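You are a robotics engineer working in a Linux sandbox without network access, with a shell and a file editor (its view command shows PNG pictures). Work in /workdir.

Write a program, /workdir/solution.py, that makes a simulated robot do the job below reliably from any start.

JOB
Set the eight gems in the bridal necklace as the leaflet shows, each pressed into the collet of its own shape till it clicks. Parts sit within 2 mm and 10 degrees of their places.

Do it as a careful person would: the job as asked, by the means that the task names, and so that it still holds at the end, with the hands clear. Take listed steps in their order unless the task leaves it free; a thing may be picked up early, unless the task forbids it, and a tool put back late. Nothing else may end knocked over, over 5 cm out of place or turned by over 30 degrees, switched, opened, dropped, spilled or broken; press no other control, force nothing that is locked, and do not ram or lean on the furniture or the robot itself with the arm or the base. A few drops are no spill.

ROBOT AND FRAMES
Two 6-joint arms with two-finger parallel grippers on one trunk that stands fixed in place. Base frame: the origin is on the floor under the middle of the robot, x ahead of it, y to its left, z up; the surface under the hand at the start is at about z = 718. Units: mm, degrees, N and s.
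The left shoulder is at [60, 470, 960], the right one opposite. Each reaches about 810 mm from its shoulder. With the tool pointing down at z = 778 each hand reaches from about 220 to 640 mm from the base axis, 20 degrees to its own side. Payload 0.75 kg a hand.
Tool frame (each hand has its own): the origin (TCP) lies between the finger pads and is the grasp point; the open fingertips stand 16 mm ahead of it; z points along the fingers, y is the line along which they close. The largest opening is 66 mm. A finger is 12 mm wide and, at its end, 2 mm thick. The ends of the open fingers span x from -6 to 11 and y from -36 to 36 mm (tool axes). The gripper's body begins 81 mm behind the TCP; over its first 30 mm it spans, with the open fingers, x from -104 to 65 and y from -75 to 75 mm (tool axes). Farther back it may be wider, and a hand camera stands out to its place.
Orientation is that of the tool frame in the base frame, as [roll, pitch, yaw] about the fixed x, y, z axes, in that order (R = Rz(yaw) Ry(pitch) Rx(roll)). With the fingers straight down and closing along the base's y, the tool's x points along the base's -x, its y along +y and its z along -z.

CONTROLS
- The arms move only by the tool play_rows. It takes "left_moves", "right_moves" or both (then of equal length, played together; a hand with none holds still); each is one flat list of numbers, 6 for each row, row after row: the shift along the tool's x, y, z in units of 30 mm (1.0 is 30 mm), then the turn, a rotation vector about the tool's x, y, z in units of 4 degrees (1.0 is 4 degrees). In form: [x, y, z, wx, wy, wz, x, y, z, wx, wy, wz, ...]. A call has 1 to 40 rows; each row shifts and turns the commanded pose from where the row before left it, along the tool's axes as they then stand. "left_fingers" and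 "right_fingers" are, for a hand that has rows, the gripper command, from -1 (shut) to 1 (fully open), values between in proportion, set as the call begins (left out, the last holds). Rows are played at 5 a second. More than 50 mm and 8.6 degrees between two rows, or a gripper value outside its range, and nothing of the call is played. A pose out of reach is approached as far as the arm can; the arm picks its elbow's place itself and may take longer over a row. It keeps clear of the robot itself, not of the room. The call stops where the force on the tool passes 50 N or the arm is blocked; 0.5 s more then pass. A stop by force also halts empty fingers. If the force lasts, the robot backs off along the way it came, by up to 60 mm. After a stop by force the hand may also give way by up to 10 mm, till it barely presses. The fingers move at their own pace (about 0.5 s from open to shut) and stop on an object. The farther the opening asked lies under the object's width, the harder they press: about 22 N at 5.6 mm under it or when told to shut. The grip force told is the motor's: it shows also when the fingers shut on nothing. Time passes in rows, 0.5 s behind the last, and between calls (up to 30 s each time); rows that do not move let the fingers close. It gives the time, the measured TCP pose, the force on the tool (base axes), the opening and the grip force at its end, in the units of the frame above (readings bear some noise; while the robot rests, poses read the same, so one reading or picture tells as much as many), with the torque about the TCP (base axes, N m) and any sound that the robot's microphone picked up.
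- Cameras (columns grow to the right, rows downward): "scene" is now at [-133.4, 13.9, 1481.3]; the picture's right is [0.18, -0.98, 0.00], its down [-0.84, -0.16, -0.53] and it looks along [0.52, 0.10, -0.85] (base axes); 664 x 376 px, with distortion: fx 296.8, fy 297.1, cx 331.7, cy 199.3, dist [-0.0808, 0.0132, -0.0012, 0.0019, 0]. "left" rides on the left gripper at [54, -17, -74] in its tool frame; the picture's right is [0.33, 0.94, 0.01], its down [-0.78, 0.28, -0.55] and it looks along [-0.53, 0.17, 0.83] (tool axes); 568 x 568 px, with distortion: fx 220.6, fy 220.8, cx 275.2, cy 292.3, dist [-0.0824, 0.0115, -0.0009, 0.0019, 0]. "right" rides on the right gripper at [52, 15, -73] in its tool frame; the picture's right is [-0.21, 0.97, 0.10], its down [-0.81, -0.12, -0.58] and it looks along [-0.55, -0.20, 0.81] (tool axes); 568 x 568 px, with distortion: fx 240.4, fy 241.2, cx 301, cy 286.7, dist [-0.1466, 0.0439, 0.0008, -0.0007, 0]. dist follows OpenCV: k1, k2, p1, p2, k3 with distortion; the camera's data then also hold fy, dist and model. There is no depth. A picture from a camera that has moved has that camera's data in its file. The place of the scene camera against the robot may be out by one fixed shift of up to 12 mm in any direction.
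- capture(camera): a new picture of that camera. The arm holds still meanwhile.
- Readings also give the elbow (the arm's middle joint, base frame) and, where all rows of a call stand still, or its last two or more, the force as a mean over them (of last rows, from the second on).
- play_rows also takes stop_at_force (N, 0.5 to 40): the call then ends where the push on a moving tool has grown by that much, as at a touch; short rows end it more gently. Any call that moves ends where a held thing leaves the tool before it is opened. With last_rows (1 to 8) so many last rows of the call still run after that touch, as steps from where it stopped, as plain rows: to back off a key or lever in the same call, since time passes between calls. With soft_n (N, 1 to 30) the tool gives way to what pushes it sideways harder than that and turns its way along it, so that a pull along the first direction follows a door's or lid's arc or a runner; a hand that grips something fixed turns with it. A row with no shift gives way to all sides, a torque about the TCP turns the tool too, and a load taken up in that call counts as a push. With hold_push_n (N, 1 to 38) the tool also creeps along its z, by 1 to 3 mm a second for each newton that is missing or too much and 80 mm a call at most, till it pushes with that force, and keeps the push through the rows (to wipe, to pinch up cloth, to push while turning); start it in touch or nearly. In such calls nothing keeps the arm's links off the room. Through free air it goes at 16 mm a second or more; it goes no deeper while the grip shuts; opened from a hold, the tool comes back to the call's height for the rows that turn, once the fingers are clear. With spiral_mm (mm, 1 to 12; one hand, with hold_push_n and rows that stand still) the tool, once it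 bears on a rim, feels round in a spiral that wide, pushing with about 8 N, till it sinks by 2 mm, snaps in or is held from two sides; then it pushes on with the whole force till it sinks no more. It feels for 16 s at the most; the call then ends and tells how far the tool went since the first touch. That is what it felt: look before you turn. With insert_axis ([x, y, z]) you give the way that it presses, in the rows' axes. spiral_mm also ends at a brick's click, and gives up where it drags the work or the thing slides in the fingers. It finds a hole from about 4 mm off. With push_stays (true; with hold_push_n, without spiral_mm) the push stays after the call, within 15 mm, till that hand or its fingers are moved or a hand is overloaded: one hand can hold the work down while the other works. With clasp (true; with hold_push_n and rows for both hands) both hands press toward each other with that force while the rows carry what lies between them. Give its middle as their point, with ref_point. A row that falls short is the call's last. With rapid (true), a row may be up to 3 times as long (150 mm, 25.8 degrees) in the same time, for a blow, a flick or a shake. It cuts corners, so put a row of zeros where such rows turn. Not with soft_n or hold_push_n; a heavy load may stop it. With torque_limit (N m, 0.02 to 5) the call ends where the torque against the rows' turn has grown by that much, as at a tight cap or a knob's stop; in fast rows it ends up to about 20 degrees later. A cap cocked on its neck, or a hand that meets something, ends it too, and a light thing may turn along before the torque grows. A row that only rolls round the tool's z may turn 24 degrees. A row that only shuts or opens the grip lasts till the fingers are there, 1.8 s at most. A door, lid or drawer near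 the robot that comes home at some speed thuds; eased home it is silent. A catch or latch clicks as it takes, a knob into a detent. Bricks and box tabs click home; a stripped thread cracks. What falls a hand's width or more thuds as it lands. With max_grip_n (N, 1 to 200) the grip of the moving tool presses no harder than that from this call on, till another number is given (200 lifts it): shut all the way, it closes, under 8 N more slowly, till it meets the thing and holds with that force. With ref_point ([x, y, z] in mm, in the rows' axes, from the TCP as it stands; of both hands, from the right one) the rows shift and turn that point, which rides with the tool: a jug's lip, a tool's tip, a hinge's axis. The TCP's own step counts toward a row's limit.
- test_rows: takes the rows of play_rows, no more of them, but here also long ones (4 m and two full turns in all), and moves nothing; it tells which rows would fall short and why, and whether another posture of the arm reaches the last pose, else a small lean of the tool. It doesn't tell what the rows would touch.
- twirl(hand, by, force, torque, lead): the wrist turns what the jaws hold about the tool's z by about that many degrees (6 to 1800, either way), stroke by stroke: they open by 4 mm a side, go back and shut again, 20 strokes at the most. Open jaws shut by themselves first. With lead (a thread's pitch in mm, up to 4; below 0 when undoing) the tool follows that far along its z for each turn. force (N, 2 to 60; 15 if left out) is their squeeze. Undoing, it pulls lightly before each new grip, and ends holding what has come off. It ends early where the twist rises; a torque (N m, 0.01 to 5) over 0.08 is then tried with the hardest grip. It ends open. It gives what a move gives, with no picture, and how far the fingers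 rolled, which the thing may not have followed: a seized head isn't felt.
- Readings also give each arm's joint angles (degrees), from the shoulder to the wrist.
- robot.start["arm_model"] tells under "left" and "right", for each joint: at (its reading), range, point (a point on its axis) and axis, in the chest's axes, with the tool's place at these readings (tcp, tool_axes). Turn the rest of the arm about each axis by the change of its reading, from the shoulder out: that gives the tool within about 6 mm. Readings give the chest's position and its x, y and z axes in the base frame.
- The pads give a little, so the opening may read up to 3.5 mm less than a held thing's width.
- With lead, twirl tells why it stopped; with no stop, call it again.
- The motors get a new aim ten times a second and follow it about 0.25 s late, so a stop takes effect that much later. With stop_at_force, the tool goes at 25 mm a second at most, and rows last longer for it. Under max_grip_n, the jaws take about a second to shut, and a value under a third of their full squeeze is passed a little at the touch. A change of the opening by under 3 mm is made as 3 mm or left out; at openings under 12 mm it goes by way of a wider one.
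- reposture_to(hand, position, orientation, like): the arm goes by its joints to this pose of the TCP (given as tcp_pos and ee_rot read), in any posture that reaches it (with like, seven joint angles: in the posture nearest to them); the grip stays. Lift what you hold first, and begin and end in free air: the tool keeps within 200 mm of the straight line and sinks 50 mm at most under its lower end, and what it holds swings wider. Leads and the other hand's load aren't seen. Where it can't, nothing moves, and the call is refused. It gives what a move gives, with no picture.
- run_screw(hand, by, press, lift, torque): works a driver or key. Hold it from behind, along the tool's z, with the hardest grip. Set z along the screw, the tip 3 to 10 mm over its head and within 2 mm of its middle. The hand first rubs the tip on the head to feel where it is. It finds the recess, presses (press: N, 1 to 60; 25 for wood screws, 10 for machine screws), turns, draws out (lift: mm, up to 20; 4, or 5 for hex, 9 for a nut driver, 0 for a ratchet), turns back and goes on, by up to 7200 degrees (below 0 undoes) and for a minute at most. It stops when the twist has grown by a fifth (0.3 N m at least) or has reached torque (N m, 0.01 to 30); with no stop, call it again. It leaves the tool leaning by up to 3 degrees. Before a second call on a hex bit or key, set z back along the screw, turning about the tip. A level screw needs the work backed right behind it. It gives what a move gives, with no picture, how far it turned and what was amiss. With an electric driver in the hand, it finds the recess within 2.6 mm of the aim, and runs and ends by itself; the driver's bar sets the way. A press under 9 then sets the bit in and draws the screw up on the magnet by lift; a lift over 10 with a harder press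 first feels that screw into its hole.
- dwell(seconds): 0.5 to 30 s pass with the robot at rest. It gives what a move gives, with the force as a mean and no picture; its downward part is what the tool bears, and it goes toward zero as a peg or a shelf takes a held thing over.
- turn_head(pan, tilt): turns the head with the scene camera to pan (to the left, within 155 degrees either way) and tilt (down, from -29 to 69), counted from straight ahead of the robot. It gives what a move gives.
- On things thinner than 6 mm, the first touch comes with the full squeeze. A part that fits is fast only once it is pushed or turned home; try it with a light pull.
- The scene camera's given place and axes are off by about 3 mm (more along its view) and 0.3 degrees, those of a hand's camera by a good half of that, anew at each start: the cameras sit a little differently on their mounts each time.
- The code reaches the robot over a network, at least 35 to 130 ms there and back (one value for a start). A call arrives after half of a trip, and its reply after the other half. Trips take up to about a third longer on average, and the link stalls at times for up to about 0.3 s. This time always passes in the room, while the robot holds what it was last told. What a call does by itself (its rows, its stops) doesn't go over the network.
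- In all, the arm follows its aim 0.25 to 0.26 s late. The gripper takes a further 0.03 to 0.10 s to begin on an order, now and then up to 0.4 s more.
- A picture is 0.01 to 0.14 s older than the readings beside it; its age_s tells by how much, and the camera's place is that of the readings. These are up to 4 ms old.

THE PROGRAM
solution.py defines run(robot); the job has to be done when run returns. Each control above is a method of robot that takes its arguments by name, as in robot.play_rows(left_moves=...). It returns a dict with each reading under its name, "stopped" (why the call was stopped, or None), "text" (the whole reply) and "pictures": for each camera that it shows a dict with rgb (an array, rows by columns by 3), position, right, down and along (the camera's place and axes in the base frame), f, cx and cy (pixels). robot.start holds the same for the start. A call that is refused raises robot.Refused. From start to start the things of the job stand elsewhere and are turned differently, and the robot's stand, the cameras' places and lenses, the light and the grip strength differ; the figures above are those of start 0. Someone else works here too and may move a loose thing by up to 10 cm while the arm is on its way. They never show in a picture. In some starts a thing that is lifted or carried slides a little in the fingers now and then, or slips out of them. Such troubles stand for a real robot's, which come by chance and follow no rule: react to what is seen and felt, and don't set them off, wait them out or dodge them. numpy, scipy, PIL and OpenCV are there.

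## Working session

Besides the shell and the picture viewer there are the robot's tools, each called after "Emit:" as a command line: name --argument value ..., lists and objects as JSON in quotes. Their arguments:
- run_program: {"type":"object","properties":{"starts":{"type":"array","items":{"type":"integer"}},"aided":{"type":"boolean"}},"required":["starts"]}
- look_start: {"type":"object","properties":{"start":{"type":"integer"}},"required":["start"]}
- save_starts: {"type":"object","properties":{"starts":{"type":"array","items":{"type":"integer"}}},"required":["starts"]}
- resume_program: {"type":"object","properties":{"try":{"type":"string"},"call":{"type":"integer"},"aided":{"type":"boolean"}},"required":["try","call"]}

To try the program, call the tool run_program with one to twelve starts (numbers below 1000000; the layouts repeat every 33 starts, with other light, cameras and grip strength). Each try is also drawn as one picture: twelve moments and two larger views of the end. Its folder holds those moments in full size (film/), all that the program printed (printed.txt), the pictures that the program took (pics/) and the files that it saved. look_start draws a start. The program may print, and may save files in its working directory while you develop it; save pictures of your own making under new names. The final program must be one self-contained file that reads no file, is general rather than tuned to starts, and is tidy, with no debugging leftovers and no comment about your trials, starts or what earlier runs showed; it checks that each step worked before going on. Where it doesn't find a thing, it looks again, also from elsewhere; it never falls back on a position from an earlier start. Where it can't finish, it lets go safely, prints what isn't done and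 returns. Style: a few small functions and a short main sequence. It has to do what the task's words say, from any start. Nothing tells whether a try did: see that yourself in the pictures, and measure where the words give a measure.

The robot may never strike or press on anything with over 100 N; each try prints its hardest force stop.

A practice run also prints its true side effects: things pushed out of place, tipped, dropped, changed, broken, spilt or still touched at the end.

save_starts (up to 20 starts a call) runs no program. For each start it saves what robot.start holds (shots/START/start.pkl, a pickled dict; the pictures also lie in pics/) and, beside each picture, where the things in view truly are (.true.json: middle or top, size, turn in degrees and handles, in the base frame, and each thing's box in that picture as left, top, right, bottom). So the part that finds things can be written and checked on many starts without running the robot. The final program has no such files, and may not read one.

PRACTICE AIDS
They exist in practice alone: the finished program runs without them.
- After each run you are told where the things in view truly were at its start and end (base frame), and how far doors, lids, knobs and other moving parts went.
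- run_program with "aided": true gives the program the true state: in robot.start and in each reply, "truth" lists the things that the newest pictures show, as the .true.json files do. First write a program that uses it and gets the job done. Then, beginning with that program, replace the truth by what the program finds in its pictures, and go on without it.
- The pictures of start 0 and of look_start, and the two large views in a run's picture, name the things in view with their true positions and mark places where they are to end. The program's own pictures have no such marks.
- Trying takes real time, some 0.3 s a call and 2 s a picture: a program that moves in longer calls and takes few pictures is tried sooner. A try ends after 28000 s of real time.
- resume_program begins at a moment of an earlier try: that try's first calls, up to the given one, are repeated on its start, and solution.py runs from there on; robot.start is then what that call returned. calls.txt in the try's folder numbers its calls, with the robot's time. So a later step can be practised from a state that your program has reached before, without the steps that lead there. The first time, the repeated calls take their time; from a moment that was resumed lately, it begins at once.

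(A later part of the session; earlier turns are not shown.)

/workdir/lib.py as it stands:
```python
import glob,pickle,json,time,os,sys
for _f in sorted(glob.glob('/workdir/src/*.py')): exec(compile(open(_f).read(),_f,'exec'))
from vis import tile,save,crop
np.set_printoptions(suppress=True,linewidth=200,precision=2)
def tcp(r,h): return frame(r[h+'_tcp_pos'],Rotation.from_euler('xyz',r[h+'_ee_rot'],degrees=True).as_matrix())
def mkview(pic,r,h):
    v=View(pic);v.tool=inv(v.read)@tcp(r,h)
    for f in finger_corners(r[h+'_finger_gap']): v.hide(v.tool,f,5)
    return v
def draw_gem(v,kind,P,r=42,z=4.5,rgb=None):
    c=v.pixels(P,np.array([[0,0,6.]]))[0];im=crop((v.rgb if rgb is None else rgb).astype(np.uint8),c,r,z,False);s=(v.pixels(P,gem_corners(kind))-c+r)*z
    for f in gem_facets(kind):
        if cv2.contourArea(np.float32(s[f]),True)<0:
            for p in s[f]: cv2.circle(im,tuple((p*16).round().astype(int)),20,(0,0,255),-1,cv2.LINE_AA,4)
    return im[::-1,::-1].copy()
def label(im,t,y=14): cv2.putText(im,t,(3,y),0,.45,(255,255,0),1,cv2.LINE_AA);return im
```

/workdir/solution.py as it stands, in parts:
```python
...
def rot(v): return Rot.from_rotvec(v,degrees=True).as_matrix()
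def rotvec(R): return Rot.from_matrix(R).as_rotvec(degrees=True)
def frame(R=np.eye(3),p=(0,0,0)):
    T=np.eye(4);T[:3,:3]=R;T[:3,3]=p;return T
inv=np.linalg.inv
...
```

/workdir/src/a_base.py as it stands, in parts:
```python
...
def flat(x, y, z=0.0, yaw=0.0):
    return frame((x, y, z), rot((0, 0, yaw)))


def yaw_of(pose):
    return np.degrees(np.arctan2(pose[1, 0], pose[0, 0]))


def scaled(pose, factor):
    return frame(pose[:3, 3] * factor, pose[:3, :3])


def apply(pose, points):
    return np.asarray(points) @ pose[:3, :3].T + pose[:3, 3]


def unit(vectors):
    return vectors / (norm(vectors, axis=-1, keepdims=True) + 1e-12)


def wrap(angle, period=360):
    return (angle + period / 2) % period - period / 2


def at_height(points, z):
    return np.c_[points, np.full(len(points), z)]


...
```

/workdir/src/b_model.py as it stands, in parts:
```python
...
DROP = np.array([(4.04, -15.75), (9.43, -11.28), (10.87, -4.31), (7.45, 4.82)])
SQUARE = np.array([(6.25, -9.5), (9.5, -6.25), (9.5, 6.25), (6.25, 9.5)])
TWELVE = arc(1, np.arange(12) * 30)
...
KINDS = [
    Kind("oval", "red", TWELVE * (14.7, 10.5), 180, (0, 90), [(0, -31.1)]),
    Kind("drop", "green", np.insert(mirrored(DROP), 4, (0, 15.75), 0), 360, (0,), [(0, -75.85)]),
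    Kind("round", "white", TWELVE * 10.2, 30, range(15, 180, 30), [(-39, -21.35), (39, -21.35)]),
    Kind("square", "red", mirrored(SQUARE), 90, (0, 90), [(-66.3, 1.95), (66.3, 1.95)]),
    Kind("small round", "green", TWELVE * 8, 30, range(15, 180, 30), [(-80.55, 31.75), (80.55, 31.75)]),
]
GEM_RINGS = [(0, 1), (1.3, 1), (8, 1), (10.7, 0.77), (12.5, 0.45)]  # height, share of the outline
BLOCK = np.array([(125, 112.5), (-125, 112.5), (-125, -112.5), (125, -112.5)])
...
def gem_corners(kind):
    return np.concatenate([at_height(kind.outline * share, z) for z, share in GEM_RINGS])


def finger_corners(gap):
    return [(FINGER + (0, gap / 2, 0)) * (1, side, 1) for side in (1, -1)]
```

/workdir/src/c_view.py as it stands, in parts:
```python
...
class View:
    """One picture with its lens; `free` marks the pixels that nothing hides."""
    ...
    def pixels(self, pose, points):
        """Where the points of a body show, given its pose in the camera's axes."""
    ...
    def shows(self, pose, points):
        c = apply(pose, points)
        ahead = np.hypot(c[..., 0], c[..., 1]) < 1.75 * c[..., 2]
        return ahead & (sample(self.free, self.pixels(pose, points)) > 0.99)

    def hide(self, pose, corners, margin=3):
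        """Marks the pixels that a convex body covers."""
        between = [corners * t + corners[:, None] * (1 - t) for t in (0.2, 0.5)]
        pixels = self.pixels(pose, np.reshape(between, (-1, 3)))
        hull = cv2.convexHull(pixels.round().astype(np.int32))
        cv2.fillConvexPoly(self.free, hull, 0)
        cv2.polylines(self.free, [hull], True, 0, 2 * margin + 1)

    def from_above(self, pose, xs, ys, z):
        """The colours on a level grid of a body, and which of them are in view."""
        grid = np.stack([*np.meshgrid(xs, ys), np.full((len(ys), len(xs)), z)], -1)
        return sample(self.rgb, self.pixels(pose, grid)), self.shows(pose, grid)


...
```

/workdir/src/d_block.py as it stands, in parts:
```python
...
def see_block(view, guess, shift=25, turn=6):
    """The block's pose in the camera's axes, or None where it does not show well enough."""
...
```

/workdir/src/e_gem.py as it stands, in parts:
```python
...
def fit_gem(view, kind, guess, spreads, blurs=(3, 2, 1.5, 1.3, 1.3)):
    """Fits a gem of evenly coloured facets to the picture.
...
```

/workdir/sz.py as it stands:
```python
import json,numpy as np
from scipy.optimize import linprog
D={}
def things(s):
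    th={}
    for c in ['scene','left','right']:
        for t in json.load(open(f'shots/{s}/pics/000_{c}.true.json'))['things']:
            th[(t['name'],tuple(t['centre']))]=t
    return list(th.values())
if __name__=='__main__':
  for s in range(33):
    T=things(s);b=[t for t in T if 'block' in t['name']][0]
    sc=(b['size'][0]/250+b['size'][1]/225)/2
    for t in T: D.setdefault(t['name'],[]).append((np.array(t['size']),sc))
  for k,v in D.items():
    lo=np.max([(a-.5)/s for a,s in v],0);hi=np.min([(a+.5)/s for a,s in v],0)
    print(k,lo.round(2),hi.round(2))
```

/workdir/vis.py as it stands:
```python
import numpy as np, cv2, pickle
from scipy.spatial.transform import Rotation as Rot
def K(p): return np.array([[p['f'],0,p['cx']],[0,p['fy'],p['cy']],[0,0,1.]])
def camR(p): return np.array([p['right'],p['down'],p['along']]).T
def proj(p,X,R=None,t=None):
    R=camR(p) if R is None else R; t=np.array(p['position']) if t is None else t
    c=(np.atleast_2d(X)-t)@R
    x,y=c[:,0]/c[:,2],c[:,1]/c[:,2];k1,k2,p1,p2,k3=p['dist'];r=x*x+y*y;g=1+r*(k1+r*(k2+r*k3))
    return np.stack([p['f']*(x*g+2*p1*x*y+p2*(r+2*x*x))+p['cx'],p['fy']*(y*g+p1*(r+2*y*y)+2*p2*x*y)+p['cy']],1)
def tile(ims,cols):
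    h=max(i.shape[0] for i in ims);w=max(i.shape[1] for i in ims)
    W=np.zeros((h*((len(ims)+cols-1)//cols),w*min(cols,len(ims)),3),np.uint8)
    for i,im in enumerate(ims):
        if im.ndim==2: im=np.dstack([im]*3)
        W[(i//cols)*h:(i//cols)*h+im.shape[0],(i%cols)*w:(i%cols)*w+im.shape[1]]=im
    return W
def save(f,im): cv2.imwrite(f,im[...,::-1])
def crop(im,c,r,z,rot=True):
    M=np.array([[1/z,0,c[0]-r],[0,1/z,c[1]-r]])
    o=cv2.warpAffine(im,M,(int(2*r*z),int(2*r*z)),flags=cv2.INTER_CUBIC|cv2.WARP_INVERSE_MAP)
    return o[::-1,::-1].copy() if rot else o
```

```bash
cd /workdir && export OMP_NUM_THREADS=1 && cat > t7.py <<'E'
from lib import *
from sz import things
S=np.array([[60,470],[60,-470]])
for s in range(33):
    T=things(s)
    for k in(33,66):
        if os.path.exists(f'shots/{s+k}'): T+=[t for t in things(s+k) if all(norm(np.subtract(t['centre'],u['centre']))>5 for u in T)]
    b=[t for t in T if 'block' in t['name']][0];sc=b['size'][0]/250;B=flat(*b['centre'][:2],0,b['yaw'])
    G=[t for t in T if 'gem' in t['name']]
    out=[]
    for t in G:
        d=norm(S-t['centre'][:2],axis=1);i=d.argmin();az=np.degrees(np.arctan2(*(np.array(t['centre'][:2])-S[i])[::-1]))
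        if d.min()>585: out.append(f"{t['name'][:5]}{[int(v) for v in t['centre'][:2]]} d={d.min():.0f} rel={wrap(t['yaw']-az,180):.0f}")
    seats=[(k.name[:2],norm(S-apply(B,np.r_[np.array(p)*sc,0])[:2],axis=1).round().astype(int).tolist()) for k in KINDS for p in k.seats]
    print(s,len(G),'B',[int(v) for v in b['centre'][:2]],int(b['yaw']),'| far:',out);print('     ',' '.join(f'{n}{a}/{c}' for n,(a,c) in seats))
E
python3 t7.py
```

```text
0 8 B [427, 39] -93 | far: ['round[580, 188] d=592 rel=20', 'squar[590, 116] d=637 rel=-75']
      ov546/612 dr518/591 ro525/649 ro581/585 sq523/683 sq615/576 sm536/710 sm645/583
1 8 B [481, 130] -79 | far: ['small[609, -64] d=683 rel=-83']
      ov521/710 dr494/678 ro496/747 ro560/689 sq492/784 sq597/688 sm504/816 sm627/703
2 8 B [364, -81] -87 | far: ['squar[500, 12] d=635 rel=-89']
      ov617/475 dr602/450 ro588/510 ro654/453 sq575/543 sq686/450 sm578/571 sm710/462
3 8 B [443, -86] -67 | far: ['oval [630, 131] d=663 rel=-49', 'drop [554, 91] d=623 rel=17']
      ov670/516 dr665/478 ro636/539 ro707/511 sq616/570 sq736/524 sm610/600 sm754/547
4 7 B [451, 64] -81 | far: ['round[631, 46] d=711 rel=-36', 'squar[575, 179] d=592 rel=60']
      ov547/640 dr524/611 ro520/675 ro585/620 sq512/711 sq620/619 sm521/741 sm648/633
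5 8 B [394, -62] -87 | far: ['drop [526, 90] d=601 rel=78', 'squar[552, -70] d=634 rel=-65']
      ov614/508 dr596/482 ro586/542 ro652/486 sq575/576 sq685/484 sm580/605 sm710/497
6 7 B [459, 43] -90 | far: ['small[599, 133] d=636 rel=19']
      ov564/631 dr535/606 ro541/669 ro600/606 sq539/705 sq636/600 sm553/733 sm666/610
7 8 B [492, -53] -82 | far: []
      ov662/575 dr642/540 ro633/608 ro702/560 sq623/644 sq737/565 sm630/676 sm765/585
8 7 B [576, -41] -82 | far: ['drop [573, 128] d=617 rel=89', 'squar[610, 194] d=615 rel=24', 'small[651, 158] d=668 rel=-19']
      ov707/644 dr682/607 ro681/675 ro746/632 sq675/711 sq782/640 sm685/744 sm812/661
9 8 B [411, -65] -71 | far: ['round[524, 77] d=608 rel=-90']
      ov633/510 dr626/473 ro598/539 ro672/499 sq578/573 sq703/508 sm573/604 sm724/530
10 8 B [496, -46] -78 | far: ['squar[661, -94] d=709 rel=-30', 'small[659, -211] d=653 rel=31']
      ov661/580 dr641/542 ro628/613 ro702/567 sq615/650 sq739/576 sm620/685 sm767/598
11 8 B [398, -153] -98 | far: ['oval [523, 35] d=635 rel=37']
      ov691/444 dr666/420 ro664/482 ro729/419 sq657/518 sq765/415 sm666/548 sm794/427
12 8 B [428, -21] -85 | far: ['round[560, 76] d=637 rel=-89', 'squar[579, -64] d=659 rel=26']
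      ov598/560 dr578/532 ro571/595 ro636/539 sq561/629 sq670/538 sm568/659 sm696/552
13 8 B [501, -36] -111 | far: []
      ov642/606 dr601/590 ro632/648 ro672/572 sq643/684 sq709/556 sm667/710 sm743/559
14 8 B [451, -39] -85 | far: ['drop [596, 38] d=688 rel=59', 'round[606, -163] d=626 rel=75', 'round[608, -59] d=685 rel=69']
      ov625/558 dr603/526 ro595/595 ro666/538 sq585/633 sq703/539 sm593/665 sm731/555
15 8 B [438, 91] -104 | far: ['round[585, 51] d=672 rel=33', 'small[610, 143] d=640 rel=-23']
      ov509/667 dr472/655 ro498/706 ro539/633 sq506/739 sq574/616 sm528/762 sm606/615
16 6 B [474, -68] -95 | far: ['squar[630, -119] d=669 rel=-5']
      ov657/556 dr627/528 ro633/595 ro695/531 sq630/633 sq734/527 sm644/665 sm766/541
17 8 B [423, 25] -57 | far: ['small[594, -132] d=632 rel=87']
      ov572/586 dr571/546 ro535/609 ro610/582 sq510/641 sq639/596 sm501/673 sm656/621
18 7 B [508, 29] -76 | far: ['round[579, -172] d=598 rel=-68', 'round[596, -231] d=587 rel=-60']
      ov613/645 dr592/609 ro584/676 ro652/631 sq574/712 sq688/637 sm580/745 sm715/657
19 8 B [426, -130] -100 | far: ['drop [521, 23] d=642 rel=-48', 'squar[549, 120] d=601 rel=33']
      ov682/481 dr654/457 ro658/520 ro720/454 sq654/557 sq757/448 sm667/586 sm787/459
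20 7 B [395, -43] -98 | far: []
      ov594/529 dr568/511 ro572/566 ro628/501 sq569/598 sq662/491 sm580/623 sm690/496
21 6 B [396, 73] -103 | far: []
      ov497/630 dr465/619 ro483/667 ro528/598 sq487/698 sq561/581 sm505/720 sm591/579
22 8 B [394, -94] -104 | far: ['small[561, -71] d=640 rel=75']
      ov633/489 dr602/471 ro610/531 ro671/456 sq609/567 sq709/443 sm624/594 sm741/448
23 8 B [391, 112] -75 | far: ['squar[544, -91] d=615 rel=-10', 'small[571, 117] d=621 rel=-15']
      ov474/648 dr457/618 ro443/684 ro514/627 sq431/720 sq548/625 sm436/751 sm574/639
24 8 B [451, -108] -79 | far: ['squar[497, 76] d=588 rel=15']
      ov686/506 dr671/469 ro653/537 ro727/494 sq637/573 sq761/503 sm638/605 sm785/524
25 8 B [425, 19] -90 | far: []
      ov562/593 dr538/570 ro539/629 ro598/568 sq534/663 sq632/562 sm544/690 sm659/571
26 8 B [518, -28] -122 | far: ['oval [588, -205] d=591 rel=76', 'round[640, 247] d=621 rel=21']
      ov645/629 dr599/622 ro645/672 ro667/591 sq663/705 sq700/569 sm692/728 sm735/564
27 8 B [453, -42] -88 | far: []
      ov628/560 dr606/532 ro603/595 ro665/540 sq596/630 sq700/539 sm604/659 sm727/552
28 8 B [369, 5] -96 | far: []
      ov538/552 dr511/535 ro512/594 ro577/520 sq508/631 sq615/506 sm520/658 sm646/511
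29 8 B [455, 75] -82 | far: ['round[519, -77] d=604 rel=-25', 'squar[587, -141] d=621 rel=53', 'small[617, -62] d=690 rel=34']
      ov541/653 dr519/625 ro517/687 ro577/633 sq511/721 sq611/631 sm520/750 sm638/643
30 8 B [370, 17] -90 | far: ['drop [511, 92] d=588 rel=4']
      ov532/561 dr509/540 ro504/601 ro571/532 sq496/637 sq607/522 sm505/665 sm636/530
31 8 B [433, -66] -100 | far: ['squar[625, 203] d=625 rel=19']
      ov631/533 dr601/512 ro609/573 ro667/504 sq608/609 sq704/495 sm623/637 sm736/503
32 8 B [466, -61] -39 | far: []
      ov676/548 dr688/506 ro639/554 ro708/562 sq608/575 sq728/587 sm589/603 sm736/617
```

```bash
cd /workdir && mkdir -p dev && cat > src/f_arm.py <<'E'
# ---------------------------------------------------------------- an arm

JOINTS = [0, 1, 3, 4, 5, 6]  # waist, shoulder, elbow, forearm roll, wrist pitch, wrist roll


def angle_about(axis, a, b):
    return np.degrees(np.arctan2(np.linalg.det([axis, a, b]), a @ b - (a @ axis) * (b @ axis)))


class Arm:
    """One arm: its kinematics, the joint angles it was last told and its latest readings."""

    def __init__(self, robot, side):
        self.robot, self.side, self.reply = robot, side, robot.start
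        model = robot.start["arm_model"][side]
        chest = frame(robot.start["chest position"], np.transpose(robot.start["chest axes"]))
        self.first, self.limits, points, axes = (np.array(model[key], float)[JOINTS]
                                                 for key in ("at", "range", "point", "axis"))
        self.points, self.axes = apply(chest, points), unit(axes) @ chest[:3, :3].T
        tool_axes = Rotation.from_matrix(np.transpose(model["tool_axes"])).as_matrix()
        self.first_pose = chest @ frame(model["tcp"], tool_axes)
        self.told = self.first.copy()

    def reading(self, name):
        return np.array(self.reply[f"{self.side}_{name}"], float)

    def pose(self):
        axes = Rotation.from_euler("xyz", self.reading("ee_rot"), degrees=True).as_matrix()
        return frame(self.reading("tcp_pos"), axes)

    def pose_at(self, joints):
        pose = np.eye(4)
        for turn, point in zip(rot(self.axes * (joints - self.first)[:, None]), self.points):
            pose = pose @ frame(point - turn @ point, turn)
        return pose @ self.first_pose

    def joints_for(self, pose):
        """Joint angles with the elbow up; the elbow comes out straight for a pose out of reach."""
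        axes, (shoulder, elbow, wrist) = self.axes, self.points[[1, 2, 4]]
        motion = pose @ inv(self.first_pose)
        upper, fore, goal = elbow - shoulder, wrist - elbow, apply(motion, wrist) - shoulder
        turn = np.zeros(6)
        turn[0] = angle_about(axes[0], upper + fore, goal)
        bend = (goal @ goal - upper @ upper - fore @ fore) / (2 * norm(upper) * norm(fore))
        turn[2] = np.degrees(np.arccos(np.clip(bend, -1, 1))) - angle_about(axes[2], upper, fore)
        waist, bent = rot(axes[0] * turn[0]), rot(axes[2] * turn[2])
        turn[1] = angle_about(axes[1], upper + bent @ fore, waist.T @ goal)
        rest = (waist @ rot(axes[1] * turn[1]) @ bent).T @ motion[:3, :3]
        pitch, last = angle_about(axes[4], axes[3], axes[5]), rest @ axes[5]
        turn[4] = np.sign(pitch) * np.degrees(np.arccos(np.clip(axes[3] @ last, -1, 1))) - pitch
        pitched = rot(axes[4] * turn[4])
        turn[3] = angle_about(axes[3], pitched @ axes[5], last)
        turn[5] = angle_about(axes[5], axes[4], (rot(axes[3] * turn[3]) @ pitched).T @ rest @ axes[4])
        return wrap(self.first + turn)

    def play(self, path, gap=None, **options):
        """Plays joint angles as rows; gap is the opening to ask of the fingers."""
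        poses = [self.pose_at(joints) for joints in [self.told, *path]]
        steps = [inv(a) @ b for a, b in zip(poses, poses[1:])]
        options[f"{self.side}_moves"] = np.ravel([[s[:3, 3] / 30, rotvec(s) / 4] for s in steps]).tolist()
        if gap is not None:
            options[f"{self.side}_fingers"] = float(np.clip(gap / 33 - 1, -1, 1))
        self.reply = self.robot.play_rows(**options)
        self.told = np.array(path[-1])

    def move(self, *poses, step=35, **options):
        """Goes through the poses, with the joints turning evenly between them."""
        path = [self.told]
        for pose in poses:
            start, end = path[-1], self.joints_for(pose)
            fine = [self.pose_at(joints) for joints in np.linspace(start, end, 9)]
            pace = max(max(norm(b[:3, 3] - a[:3, 3]) / step, norm(rotvec(inv(a) @ b)) / 8)
                       for a, b in zip(fine, fine[1:]))
            path += list(np.linspace(start, end, int(8 * pace) + 2)[1:])
        for first in range(1, len(path), 40):
            self.play(path[first:first + 40], **options)

    def look(self):
        view = View(self.robot.capture(camera=self.side)["pictures"][self.side])
        view.tool = inv(view.read) @ self.pose()
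        for finger in finger_corners(self.reading("finger_gap")):
            view.hide(view.tool, finger)
        return view


E
cat > dev/log.py <<'E'
import pickle, time as _time, os
np.set_printoptions(suppress=True, linewidth=200, precision=2)
class Logged:
    def __init__(s, robot):
        s._r = robot; s.start = robot.start; s.Refused = robot.Refused; s.n = 0
        s.f = open('log.pkl', 'wb'); pickle.dump(('start', {}, robot.start), s.f); s.last = robot.start
    def __getattr__(s, name):
        def call(**kw):
            r = getattr(s._r, name)(**kw); s.n += 1; s.last = r
            pickle.dump((name, kw, r), s.f); s.f.flush()
            return r
        return call
E
cat > build.py <<'E'
import glob,sys
src=''.join(open(f).read() for f in sorted(glob.glob('/workdir/src/*.py')))
if len(sys.argv)>1:
    src+=''.join('\n'+open(f'/workdir/dev/{f}.py').read() for f in ['log']+sys.argv[1:])
else:
    src=''.join(l for l in src.splitlines(True) if '#DEV' not in l).rstrip()+'\n'
open('/workdir/solution.py','w').write(src)
E
cat >> lib.py <<'E'
def readlog(run):
    f=open(glob.glob(f'/workdir/runs/{run:03d}_*/log.pkl')[0],'rb');L=[]
    while True:
        try: L.append(pickle.load(f))
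        except EOFError: return L
E
cat > t8.py <<'E'
from lib import *
class R: start=pickle.load(open('shots/0/start.pkl','rb'))
for h in('left','right'):
    a=Arm(R,h);rg=np.random.default_rng(0);t=time.time();m=0
    for i in range(200):
        q=rg.uniform([-20,-10,20,-80,15,-170],[90,70,140,80,120,170]);e=a.joints_for(a.pose_at(q))-q;m=max(m,abs(e).max());
        d=inv(a.pose_at(q))@a.pose_at(q+e)
    print(m,d[:3,3],(time.time()-t)/200, a.joints_for(a.pose())-a.first)
E
export OMP_NUM_THREADS=1; python3 t8.py
```

```text
0.02496965572069243 [-0.03  0.02  0.02] 0.00023236393928527832 [-0.   -0.05  0.06 -0.   -0.02  0.02]
0.1587741989848972 [ 0.   -0.09  0.02] 0.00023196935653686525 [ 0.01 -0.01  0.01 -0.   -0.03 -0.01]
```

```bash
cd /workdir && python3 - <<'E'
import re
p='src/b_model.py';s=open(p).read()
s=s.replace("GEM_RINGS = [(0, 1), (1.3, 1), (8, 1), (10.7, 0.77), (12.5, 0.45)]","GEM_RINGS = [(0, 1), (1.7, 1), (8.5, 1), (10.8, 0.8), (12.4, 0.5)]")
s=s.replace("SQUARE = np.array([(6.25, -9.5), (9.5, -6.25), (9.5, 6.25), (6.25, 9.5)])","SQUARE = np.array([(6.5, -9.5), (9.5, -6.5), (9.5, 6.5), (6.5, 9.5)])")
s=s.replace("""    return np.concatenate([at_height(kind.outline * share, z) for z, share in GEM_RINGS])""","""    middle = 0.58 * kind.outline.mean(0)
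    return np.concatenate([at_height(middle + (kind.outline - middle) * share, z) for z, share in GEM_RINGS])""")
open(p,'w').write(s)
E
cat >> src/e_gem.py <<'E'
TINTS = {"red": ((1, -1, 0), 0.45), "green": ((-1, 1, 0), 0.25), "white": ((0.2, 0.4, 0.4), 0.03)}


def gem_spots(view, level, colour, reach):
    """Places on a level surface where a patch of a gem's size stands out on all sides."""
    mix, least = TINTS[colour]
    steps = np.arange(-reach - 20, reach + 21, 1.5)
    colours, valid = view.from_above(level, steps, steps, 9.5)
    shade = np.float32(np.log(colours + 12) @ mix)
    inner = cv2.erode(cv2.medianBlur(shade * valid - 9 * ~valid.astype(bool).astype(bool) * np.float32(1), 5).astype(np.float32) if False else cv2.medianBlur(np.where(valid, shade, np.float32(-9)), 5), cv2.getStructuringElement(cv2.MORPH_ELLIPSE, (5, 5)))
    rings = []
    for ray in arc(1, np.arange(0, 360, 30)):
        line = np.zeros((29, 29), np.uint8)
        near, far = (tuple((14 + ray * r).round().astype(int).tolist()) for r in (5, 10 if colour == "white" else 14))
        rings.append(cv2.erode(np.where(valid, shade, np.float32(9)), cv2.line(line, near, far, 1)))
    score = inner - np.sort(rings, 0)[-2]
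    patches, count = ndimage.label(score > least)
    numbers = np.arange(count) + 1
    places = np.reshape(ndimage.center_of_mass(score, patches, numbers), (-1, 2))[:, ::-1] * 1.5 + steps[0]
    return places, np.array(ndimage.maximum(score, patches, numbers)) if count else np.zeros(0)


def see_gem(view, kind, level, reach):
    """The pose of the gem of this kind that lies nearest to the origin of a level surface."""
    places, _ = gem_spots(view, level, kind.colour, reach)
    for place in sorted(places, key=norm)[:3]:
        fits = [fit_gem(view, kind, level @ flat(*place, 0, yaw), (10, 10, 12, 3, 3, 20), (4, 3, 2.5, 2))
                for yaw in range(0, kind.repeat, min(30, kind.repeat // 2))]
        pose, unexplained = fit_gem(view, kind, min(fits, key=lambda fit: fit[1])[0], (5, 5, 5, 3, 3, 10))
        view.unexplained = unexplained  #DEV
        if unexplained < 0.45:
            return pose
    return None


E
python3 - <<'E'
p='/workdir/src/e_gem.py';s=open(p).read()
a=s.index("    inner = cv2.erode(");b=s.index("    rings = []\n    for ray")
s=s[:a]+"""    inner = cv2.erode(cv2.medianBlur(np.where(valid, shade, np.float32(-9)), 5),
                      cv2.getStructuringElement(cv2.MORPH_ELLIPSE, (5, 5)))
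"""+s[b:]
open(p,'w').write(s)
E
cat > t9.py <<'E'
from lib import *
from sz import things
L=pickle.load(open('runs/005_start0/log.pkl','rb'));T=[t for t in things(0) if 'gem' in t['name']];s=.968
K={k.name+' gem':k for k in KINDS};ims=[]
for i,(h,r,pic) in enumerate(L):
    v=mkview(pic,r,h)
    for t in T:
        G=flat(*t['centre'][:2],718,0);P=scaled(inv(v.read)@G,1/s)
        if norm(P[:3,3])<190 and v.shows(P,np.zeros((1,3)))[0]:
            t0=time.time();Q=see_gem(v,K[t['name']],P,30)
            if Q is None: print(i,t['name'],'none');ims.append(label(draw_gem(v,K[t['name']],P,42,2.5),f'{i} none'));continue
            W=v.read@scaled(Q,s);print(i,t['name'],W[:3,3]-G[:3,3],'yaw',round(wrap(yaw_of(W)-t['yaw'],K[t['name']].repeat),1),np.degrees(W[:2,2]),round(v.unexplained,2),round(time.time()-t0,2))
            ims.append(label(draw_gem(v,K[t['name']],Q,42,2.5),f'{i}'))
save('pics/m1.png',tile(ims,8))
E
export OMP_NUM_THREADS=1; python3 t9.py
```

```text
14 oval gem [-0.42  0.12  4.33] yaw 1.1 [-7.7  -6.46] 0.13 0.66
14 round gem [ 1.31 -8.04 10.16] yaw 0.8 [-1.19  0.68] 0.15 0.29
15 oval gem [-2.    0.17  1.35] yaw -2.0 [-1.7   1.65] 0.24 0.79
15 round gem none
16 round gem [-3.43 -1.74  7.57] yaw -0.0 [-8.66 -1.92] 0.13 0.29
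17 round gem [ 1.96 -0.96 -0.02] yaw 0.0 [-4.69 -2.45] 0.11 0.29
18 round gem [-2.01 -1.36 13.74] yaw -1.8 [-9.02 -2.87] 0.13 0.26
19 round gem [-5.96 -1.35 18.41] yaw 0.3 [-13.61  -4.7 ] 0.09 0.23
20 drop gem [-1.8  -3.55 -0.23] yaw 2.0 [1.94 1.14] 0.14 1.19
20 small round gem none
21 drop gem [ 2.82 -4.3   1.46] yaw 2.0 [-3.45 -0.94] 0.15 1.25
22 drop gem [-2.22 -2.58  7.7 ] yaw 2.1 [2.25 0.94] 0.14 1.11
22 small round gem [-1.78 -7.7   8.44] yaw 2.6 [-3.5   2.72] 0.13 0.3
23 drop gem [  4.17  -3.91 -18.47] yaw -67.0 [ 8.53 -6.54] 0.25 1.29
24 drop gem [ 0.76 -1.63  0.96] yaw 1.1 [-5.34 -9.04] 0.32 1.38
25 small round gem [-1.55 -3.98  1.21] yaw 4.4 [-3.81  1.64] 0.15 0.27
26 small round gem [ 9.03 -4.66 -1.17] yaw 8.8 [-18.74  -6.97] 0.23 0.28
27 drop gem none
27 small round gem [-1.7  -2.57  5.02] yaw 3.5 [0.03 0.28] 0.1 0.26
27 small round gem none
28 drop gem [ 15.56  -8.7  -11.46] yaw 152.4 [-5.63 -9.13] 0.28 1.67
28 small round gem [ 0.39 -6.45  0.72] yaw 2.4 [ 1.41 -2.89] 0.2 0.31
29 drop gem none
29 small round gem [ 1.27  2.75 -1.21] yaw 1.6 [-1.38  0.1 ] 0.14 0.27
30 drop gem [  7.42 -13.97  -5.81] yaw 142.4 [ 1.39 -5.03] 0.26 1.43
30 square gem [-2.27 -4.26  0.32] yaw 2.8 [0.31 1.69] 0.15 0.34
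31 square gem [-1.47 -4.76 -0.44] yaw 1.8 [2.47 2.37] 0.13 0.39
32 square gem [ 0.24 -6.22  0.13] yaw 2.5 [-2.1  -0.71] 0.15 0.36
33 square gem [-2.14 -1.91 -1.48] yaw 2.4 [-0.72  0.98] 0.18 0.38
```

View /workdir/pics/m1.png

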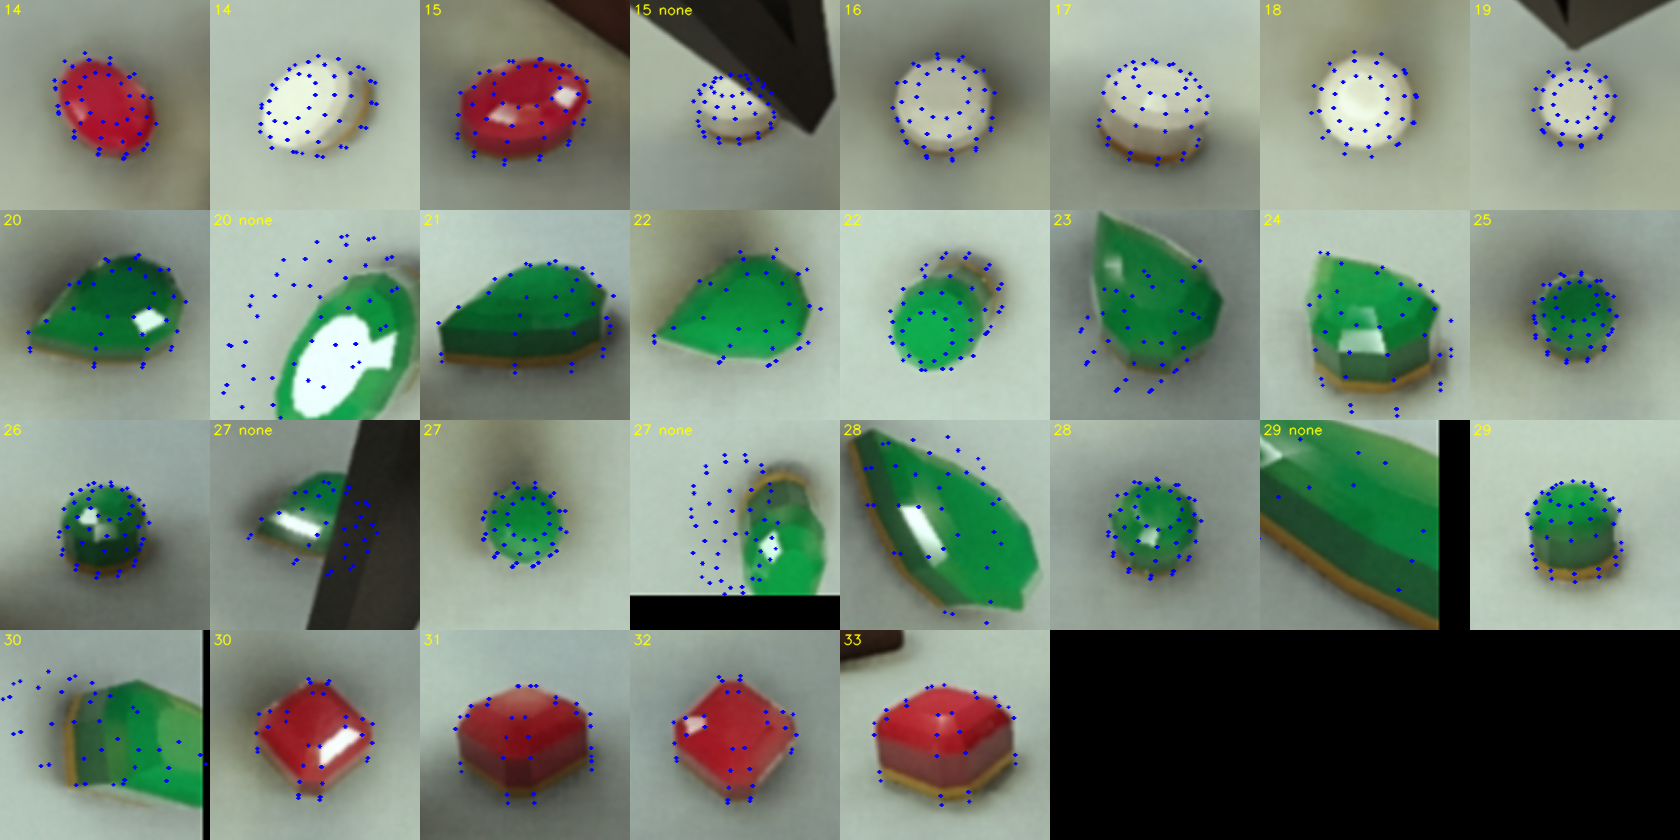

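```bash
cd /workdir && cat > dev/common.py <<'E'
DOWN = np.diag([-1., 1, -1])
def up(pose, dz): return flat(0, 0, dz) @ pose
def grasp(grip, tilt, height):
    """tool pose in the gem's axes (mm)"""
    return flat(0, 0, height + 5 * abs(np.sin(np.radians(tilt))), grip - 90) @ frame(axes=rot((0, tilt, 0)) @ DOWN) @ frame(-TIP)
def truth(robot, name, near):
    return min((t for t in robot.last['truth'] if name in t['name']), key=lambda t: norm(np.array(t['centre'][:2]) - near[:2]))
def say(arm, tag):
    r = arm.reply; extra = [l for l in r['text'].split('\n') if not l.startswith(('left_', 'right_', 'chest', 'head', 'time', 'right joints', 'left joints'))]
    print(arm.robot.n, tag, 't', r['time'], 'p', arm.pose()[:3, 3], 'lag', arm.pose()[:3, 3] - arm.pose_at(arm.told)[:3, 3], 'F', arm.reading('force'), 'gap', arm.reading('finger_gap'), arm.reading('finger_force'), r['stopped'] or '', extra or '')
def land(arm, pose, tol=1.0, tries=3, **kw):
    if not hasattr(arm, 'lag'): arm.lag = np.zeros(3)
    out = unit((pose[:3, 3] - arm.points[1]) * (1, 1, 0)); side = np.cross(out, (0, 0, 1))
    for i in range(tries):
        aim = frame(-arm.lag) @ pose
        arm.move(up(aim, 25), frame(6 * side) @ up(aim, 35), up(aim, 15), aim, step=12, **kw)
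        e = arm.pose()[:3, 3] - pose[:3, 3]; arm.lag += e * (1 if norm(e) > 1.5 else .6)
        if norm(e) < tol: break
    print('  land', i, e)
E
cat > dev/exp1.py <<'E'
def run(robot):
    robot = Logged(robot); s = .968
    L, R = Arm(robot, 'left'), Arm(robot, 'right'); kind = KINDS[3]
    L.move(frame((330, 330, 1000), DOWN))
    G = flat(513, -144, 718, -154 + 270); g = grasp(0, 0, 4); B = flat(427, 39, 718, -93)
    R.move(up(G @ g, 50), gap=40); say(R, 'above')
    for dz in (15, 0, 0):
        v = R.look(); P = see_gem(v, kind, scaled(inv(v.read) @ G, 1 / s), 30); W = v.read @ scaled(P, s)
        W = W @ flat(0, 0, 0, 90 * round(wrap(yaw_of(G) - yaw_of(W)) / 90)); G = W
        print('gem', W[:3, 3], rotvec(W), v.unexplained, 'tip in gem', apply(inv(W) @ R.pose(), TIP))
        land(R, up(G @ g, dz))
    v = R.look(); P, e = fit_gem(v, kind, scaled(inv(v.read) @ G, 1 / s), (3, 3, 3, 2, 2, 5))
    print('tip in gem', apply(inv(scaled(P, s)) @ v.tool, TIP))
    R.play([R.told] * 5, gap=0); say(R, 'shut')
    v = R.look(); P, e = fit_gem(v, kind, P, (3, 3, 3, 2, 2, 5)); print('tip in gem', apply(inv(scaled(P, s)) @ v.tool, TIP), e)
    R.move(up(G @ g, 80)); say(R, 'lift')
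    S = flat(*np.array(kind.seats[1]) * s, RIM_Z * s, 180)
    R.move(up(B @ S @ g, 40)); say(R, 'over')
    for dz in (15, 5, 5):
        v = R.look(); P, e = fit_gem(v, kind, P, (3, 3, 3, 2, 2, 5)); g = inv(scaled(P, s)) @ v.tool
        v.hide(P, gem_corners(kind)); Q = see_block(v, scaled(inv(v.read) @ B, 1 / s)); B = v.read @ scaled(Q, s)
        rel = inv(S) @ scaled(inv(Q) @ P, s)
        print('tip in gem', apply(g, TIP), round(e, 2), 'agree', round(v.agreeing, 2), 'gem in seat', rel[:3, 3], rotvec(rel))
        land(R, up(B @ S @ g, dz), .6)
    def check(tag):
        say(R, tag); v = R.look(); P2, e = fit_gem(v, kind, P, (3, 3, 3, 2, 2, 5)); v.hide(P2, gem_corners(kind))
        Q = see_block(v, scaled(inv(v.read) @ B, 1 / s)); rel = inv(S) @ scaled(inv(Q) @ P, s); rel2 = inv(S) @ scaled(inv(Q) @ P2, s)
        print('   rigid', rel[:3, 3], rotvec(rel), 'seen', rel2[:3, 3], rotvec(rel2), 'read', (inv(B @ S) @ R.pose() @ inv(g))[:3, 3], truth(robot, 'square', R.pose()[:3, 3])['foot_top_z'])
    check('hover')
    R.move(up(R.pose_at(R.told), -11), step=3); check('down')
    for f in (3, 8, 15, 25):
        R.play([R.told] * 10, hold_push_n=f); check(f'push{f}')
    R.play([R.told] * 5, gap=35); check('open')
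    R.move(up(R.pose_at(R.told), 50)); check('up')
E
python3 build.py common exp1
```

```text
(no output)
```

Emit:
run_program --starts '[0]' --aided true

```text
start 0: the program ran to its end; ended at 60 s after 43 calls; force stops 0; side effects: the hand isn't clear of necklace stone; picture: runs/010_start0/film.png
truly, at the start (base frame, mm): oval gem middle [507.0, 188.0, 724.0], turned 64.0 degrees; drop gem middle [440.0, -264.0, 724.0], turned 7.0 degrees; round gem middle [440.0, 281.0, 724.0], turned -122.0 degrees; round gem middle [580.0, 188.0, 724.0], turned 172.0 degrees; square gem middle [513.0, -144.0, 724.0], turned -154.0 degrees; square gem middle [590.0, 116.0, 724.0], turned 71.0 degrees; small round gem middle [381.0, -196.0, 724.0], turned -145.0 degrees; small round gem middle [264.0, -181.0, 724.0], turned -171.0 degrees; necklace setting block middle [427.0, 39.0, 733.0], turned -93.0 degrees
truly, at the end (base frame, mm): oval gem middle [507.0, 188.0, 724.0], turned 64.0 degrees; drop gem middle [440.0, -264.0, 724.0], turned 7.0 degrees; round gem middle [440.0, 281.0, 724.0], turned -122.0 degrees; round gem middle [580.0, 188.0, 724.0], turned 172.0 degrees; square gem middle [427.0, -29.0, 753.0], turned 175.0 degrees; square gem middle [590.0, 116.0, 724.0], turned 71.0 degrees; small round gem middle [381.0, -196.0, 724.0], turned -145.0 degrees; small round gem middle [264.0, -181.0, 724.0], turned -171.0 degrees; necklace setting block middle [429.0, 35.0, 733.0], turned -93.0 degrees; leaflet middle [773.0, -60.0, 860.0], turned -101.0 degrees; scrap tray middle [494.0, 484.0, 733.0], turned -43.0 degrees
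1.97 3.74] F [-0.4 -0.7  3.8] gap 17.5 22.2  
tip in gem [ 1.67  4.85 13.64] 0.20436515399642205
17 lift t 25.2 p [ 502.8 -152.4  802.4] lag [ -4.66  -1.51 -15.01] F [ 0.4  0.5 -6.3] gap 17.5 21.6  
18 over t 26.8 p [427.7 -21.3 808.9] lag [-0.53  4.03  0.41] F [-11.6 -14.7   0.1] gap 17.5 22.2  
tip in gem [ 1.45  5.73 13.93] 0.39 agree 0.97 gem in seat [ 7.55 -5.62 32.87] [-1.95 -1.03 -1.09]
  land 2 [-0.26  0.57  0.84]
tip in gem [ 0.81  6.06 10.32] 0.32 agree 0.98 gem in seat [ 0.88  1.04 18.82] [ 5.84 -2.96  1.64]
  land 2 [ 0.33  0.19 -0.32]
tip in gem [0.71 5.11 8.27] 0.3 agree 0.95 gem in seat [0.12 2.58 6.11] [ 8.46  0.52 -1.  ]
  land 0 [0.07 0.1  0.02]
28 hover t 42.5 p [419.8 -28.8 776. ] lag [2.91 2.4  5.04] F [1.1 1.5 4.1] gap 17.5 22.3  
   rigid [0.62 0.73 5.53] [ 0.13 -0.72  0.24] seen [0.43 0.63 5.49] [ 1.38  1.6  -3.05] read [ 0.09 -0.07  5.02] [755.0, 770.0]
30 down t 44.1 p [419.4 -29.1 768.7] lag [2.52 2.1  8.75] F [-3.2 -2.7  9.1] gap 17.5 22.3  
   rigid [-0.11  1.06 -2.01] [ 0.01 -0.77  0.19] seen [-0.48  0.57 -1.97] [-1.16  1.36 -2.51] read [ 0.01  0.22 -2.28] [747.0, 762.0]
32 push3 t 47.0 p [419.7 -29.  768.6] lag [2.82 2.2  8.65] F [-0.9 -1.2  7.7] gap 17.5 21.7  
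   rigid [-0.03  0.9  -2.17] [-0.05 -0.8   0.23] seen [-0.42  0.68 -1.94] [-0.51  0.66 -2.48] read [ 0.12 -0.12 -2.36] [747.0, 762.0]
34 push8 t 49.7 p [419.8 -28.9 768.2] lag [2.92 2.3  8.25] F [-5.2 -6.6 10.6] gap 17.5 22.0  
   rigid [ 0.01  0.73 -2.41] [-0.18 -0.84  0.26] seen [-0.25  0.83 -1.97] [ 0.9  -0.68 -1.54] read [ 0.28 -0.27 -2.74] [747.0, 762.0]
36 push15 t 52.5 p [422.  -27.2 767.4] lag [5.12 4.   7.45] F [-6.6 -9.8 17. ] gap 17.5 21.7  
   rigid [ 0.05  0.04 -3.37] [-0.58 -1.2   0.31] seen [-0.21  0.05 -3.38] [ 4.78 -1.92 -2.03] read [ 2.19 -2.62 -3.43] [747.0, 761.0]
38 push25 t 55.3 p [429.6 -20.1 764.8] lag [12.72 11.1   4.85] F [-11.6 -14.2  27.6] gap 17.5 22.0  
   rigid [ 0.41 -1.47 -5.47] [-1.75 -2.59  0.12] seen [1.81 6.51 0.97] [ 8.25 -4.42  1.6 ] read [ 10.09 -10.59  -5.62] [745.0, 761.0]
40 open t 57.8 p [429.2 -16.4 764.4] lag [12.32 14.8   4.45] F [-3.6 -4.2 22.6] gap 35.0 0.0  
   rigid [ 7.28 -1.3  -5.65] [-2.04 -3.22  0.4 ] seen [  6.41  -5.34 -10.54] [-2.12 -8.31  0.5 ] read [ 14.11 -10.27  -5.86] [747.0, 759.0]
42 up t 59.4 p [421.8 -33.4 769.5] lag [  4.93  -2.2  -40.44] F [10.2 13.9 -5.6] gap 35.4 0.1  
   rigid [-1.44  0.68 -0.96] [ 0.59  0.58 -0.11] seen [0.38 4.4  2.01] [ 3.11  1.56 -3.5 ] read [-4.85 -1.98 -1.63] [747.0, 759.0]
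```

```bash
cd /workdir; cat runs/009_start0/printed.txt | cut -c1-330
```

```text
cat: runs/009_start0/printed.txt: No such file or directory
```

```bash
cd /workdir && head -14 runs/010_start0/printed.txt | cut -c1-330; cat > closeups.py <<'E'
from lib import *
def views(run):
    L=readlog(run);out=[];r=L[0][2]
    for i,(n,kw,rep) in enumerate(L):
        if n=='capture':
            h=kw['camera']
            if h=='scene': continue
            v=mkview(rep['pictures'][h],r,h);v.i=i;v.h=h;v.r=r;v.truth=rep.get('truth');v.raw=rep['pictures'][h]['rgb'];out.append(v)
        elif 'time' in rep: r=rep
    return out
if __name__=='__main__':
    V=views(int(sys.argv[1]));a=int(sys.argv[2]) if len(sys.argv)>2 else 0;b=int(sys.argv[3]) if len(sys.argv)>3 else 9999
    R=int(sys.argv[4]) if len(sys.argv)>4 else 65
    ims=[label(crop(v.raw,v.pixels(v.tool,np.array([[2,0,14.]]))[0],R,160/R),f'{v.i}') for v in V if a<=v.i<=b]
    save('pics/m1.png',tile(ims[:25],5))
E
python3 closeups.py 10
```

```text
2 above t 4.2 p [ 513.1 -145.4  789.7] lag [-2.35 -2.56  1.7 ] F [-12.   -8.2   2.4] gap 40.0 0.1  
gem [ 509.92 -149.75  720.45] [  2.73   0.39 120.25] 0.08983383243733922 tip in gem [ 4.09 -0.8  53.21]
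  land 2 [-1.69 -0.92 -0.67]
gem [ 508.87 -149.09  722.93] [ -6.39 -10.61 118.71] 0.14699562236773273 tip in gem [-1.18 -1.6  15.83]
  land 2 [-1.35 -1.8  -1.99]
gem [ 510.05 -148.53  717.53] [ -8.57 -19.68 120.98] 0.3626644455325306 tip in gem [-0.28  1.8   8.29]
  land 1 [-0.43  0.17 -0.3 ]
tip in gem [1.53 3.2  8.95]
15 shut t 23.8 p [ 507.5 -150.3  737.1] lag [1.29 1.97 3.74] F [-0.4 -0.7  3.8] gap 17.5 22.2  
tip in gem [ 1.67  4.85 13.64] 0.20436515399642205
17 lift t 25.2 p [ 502.8 -152.4  802.4] lag [ -4.66  -1.51 -15.01] F [ 0.4  0.5 -6.3] gap 17.5 21.6  
18 over t 26.8 p [427.7 -21.3 808.9] lag [-0.53  4.03  0.41] F [-11.6 -14.7   0.1] gap 17.5 22.2  
tip in gem [ 1.45  5.73 13.93] 0.39 agree 0.97 gem in seat [ 7.55 -5.62 32.87] [-1.95 -1.03 -1.09]
  land 2 [-0.26  0.57  0.84]
```

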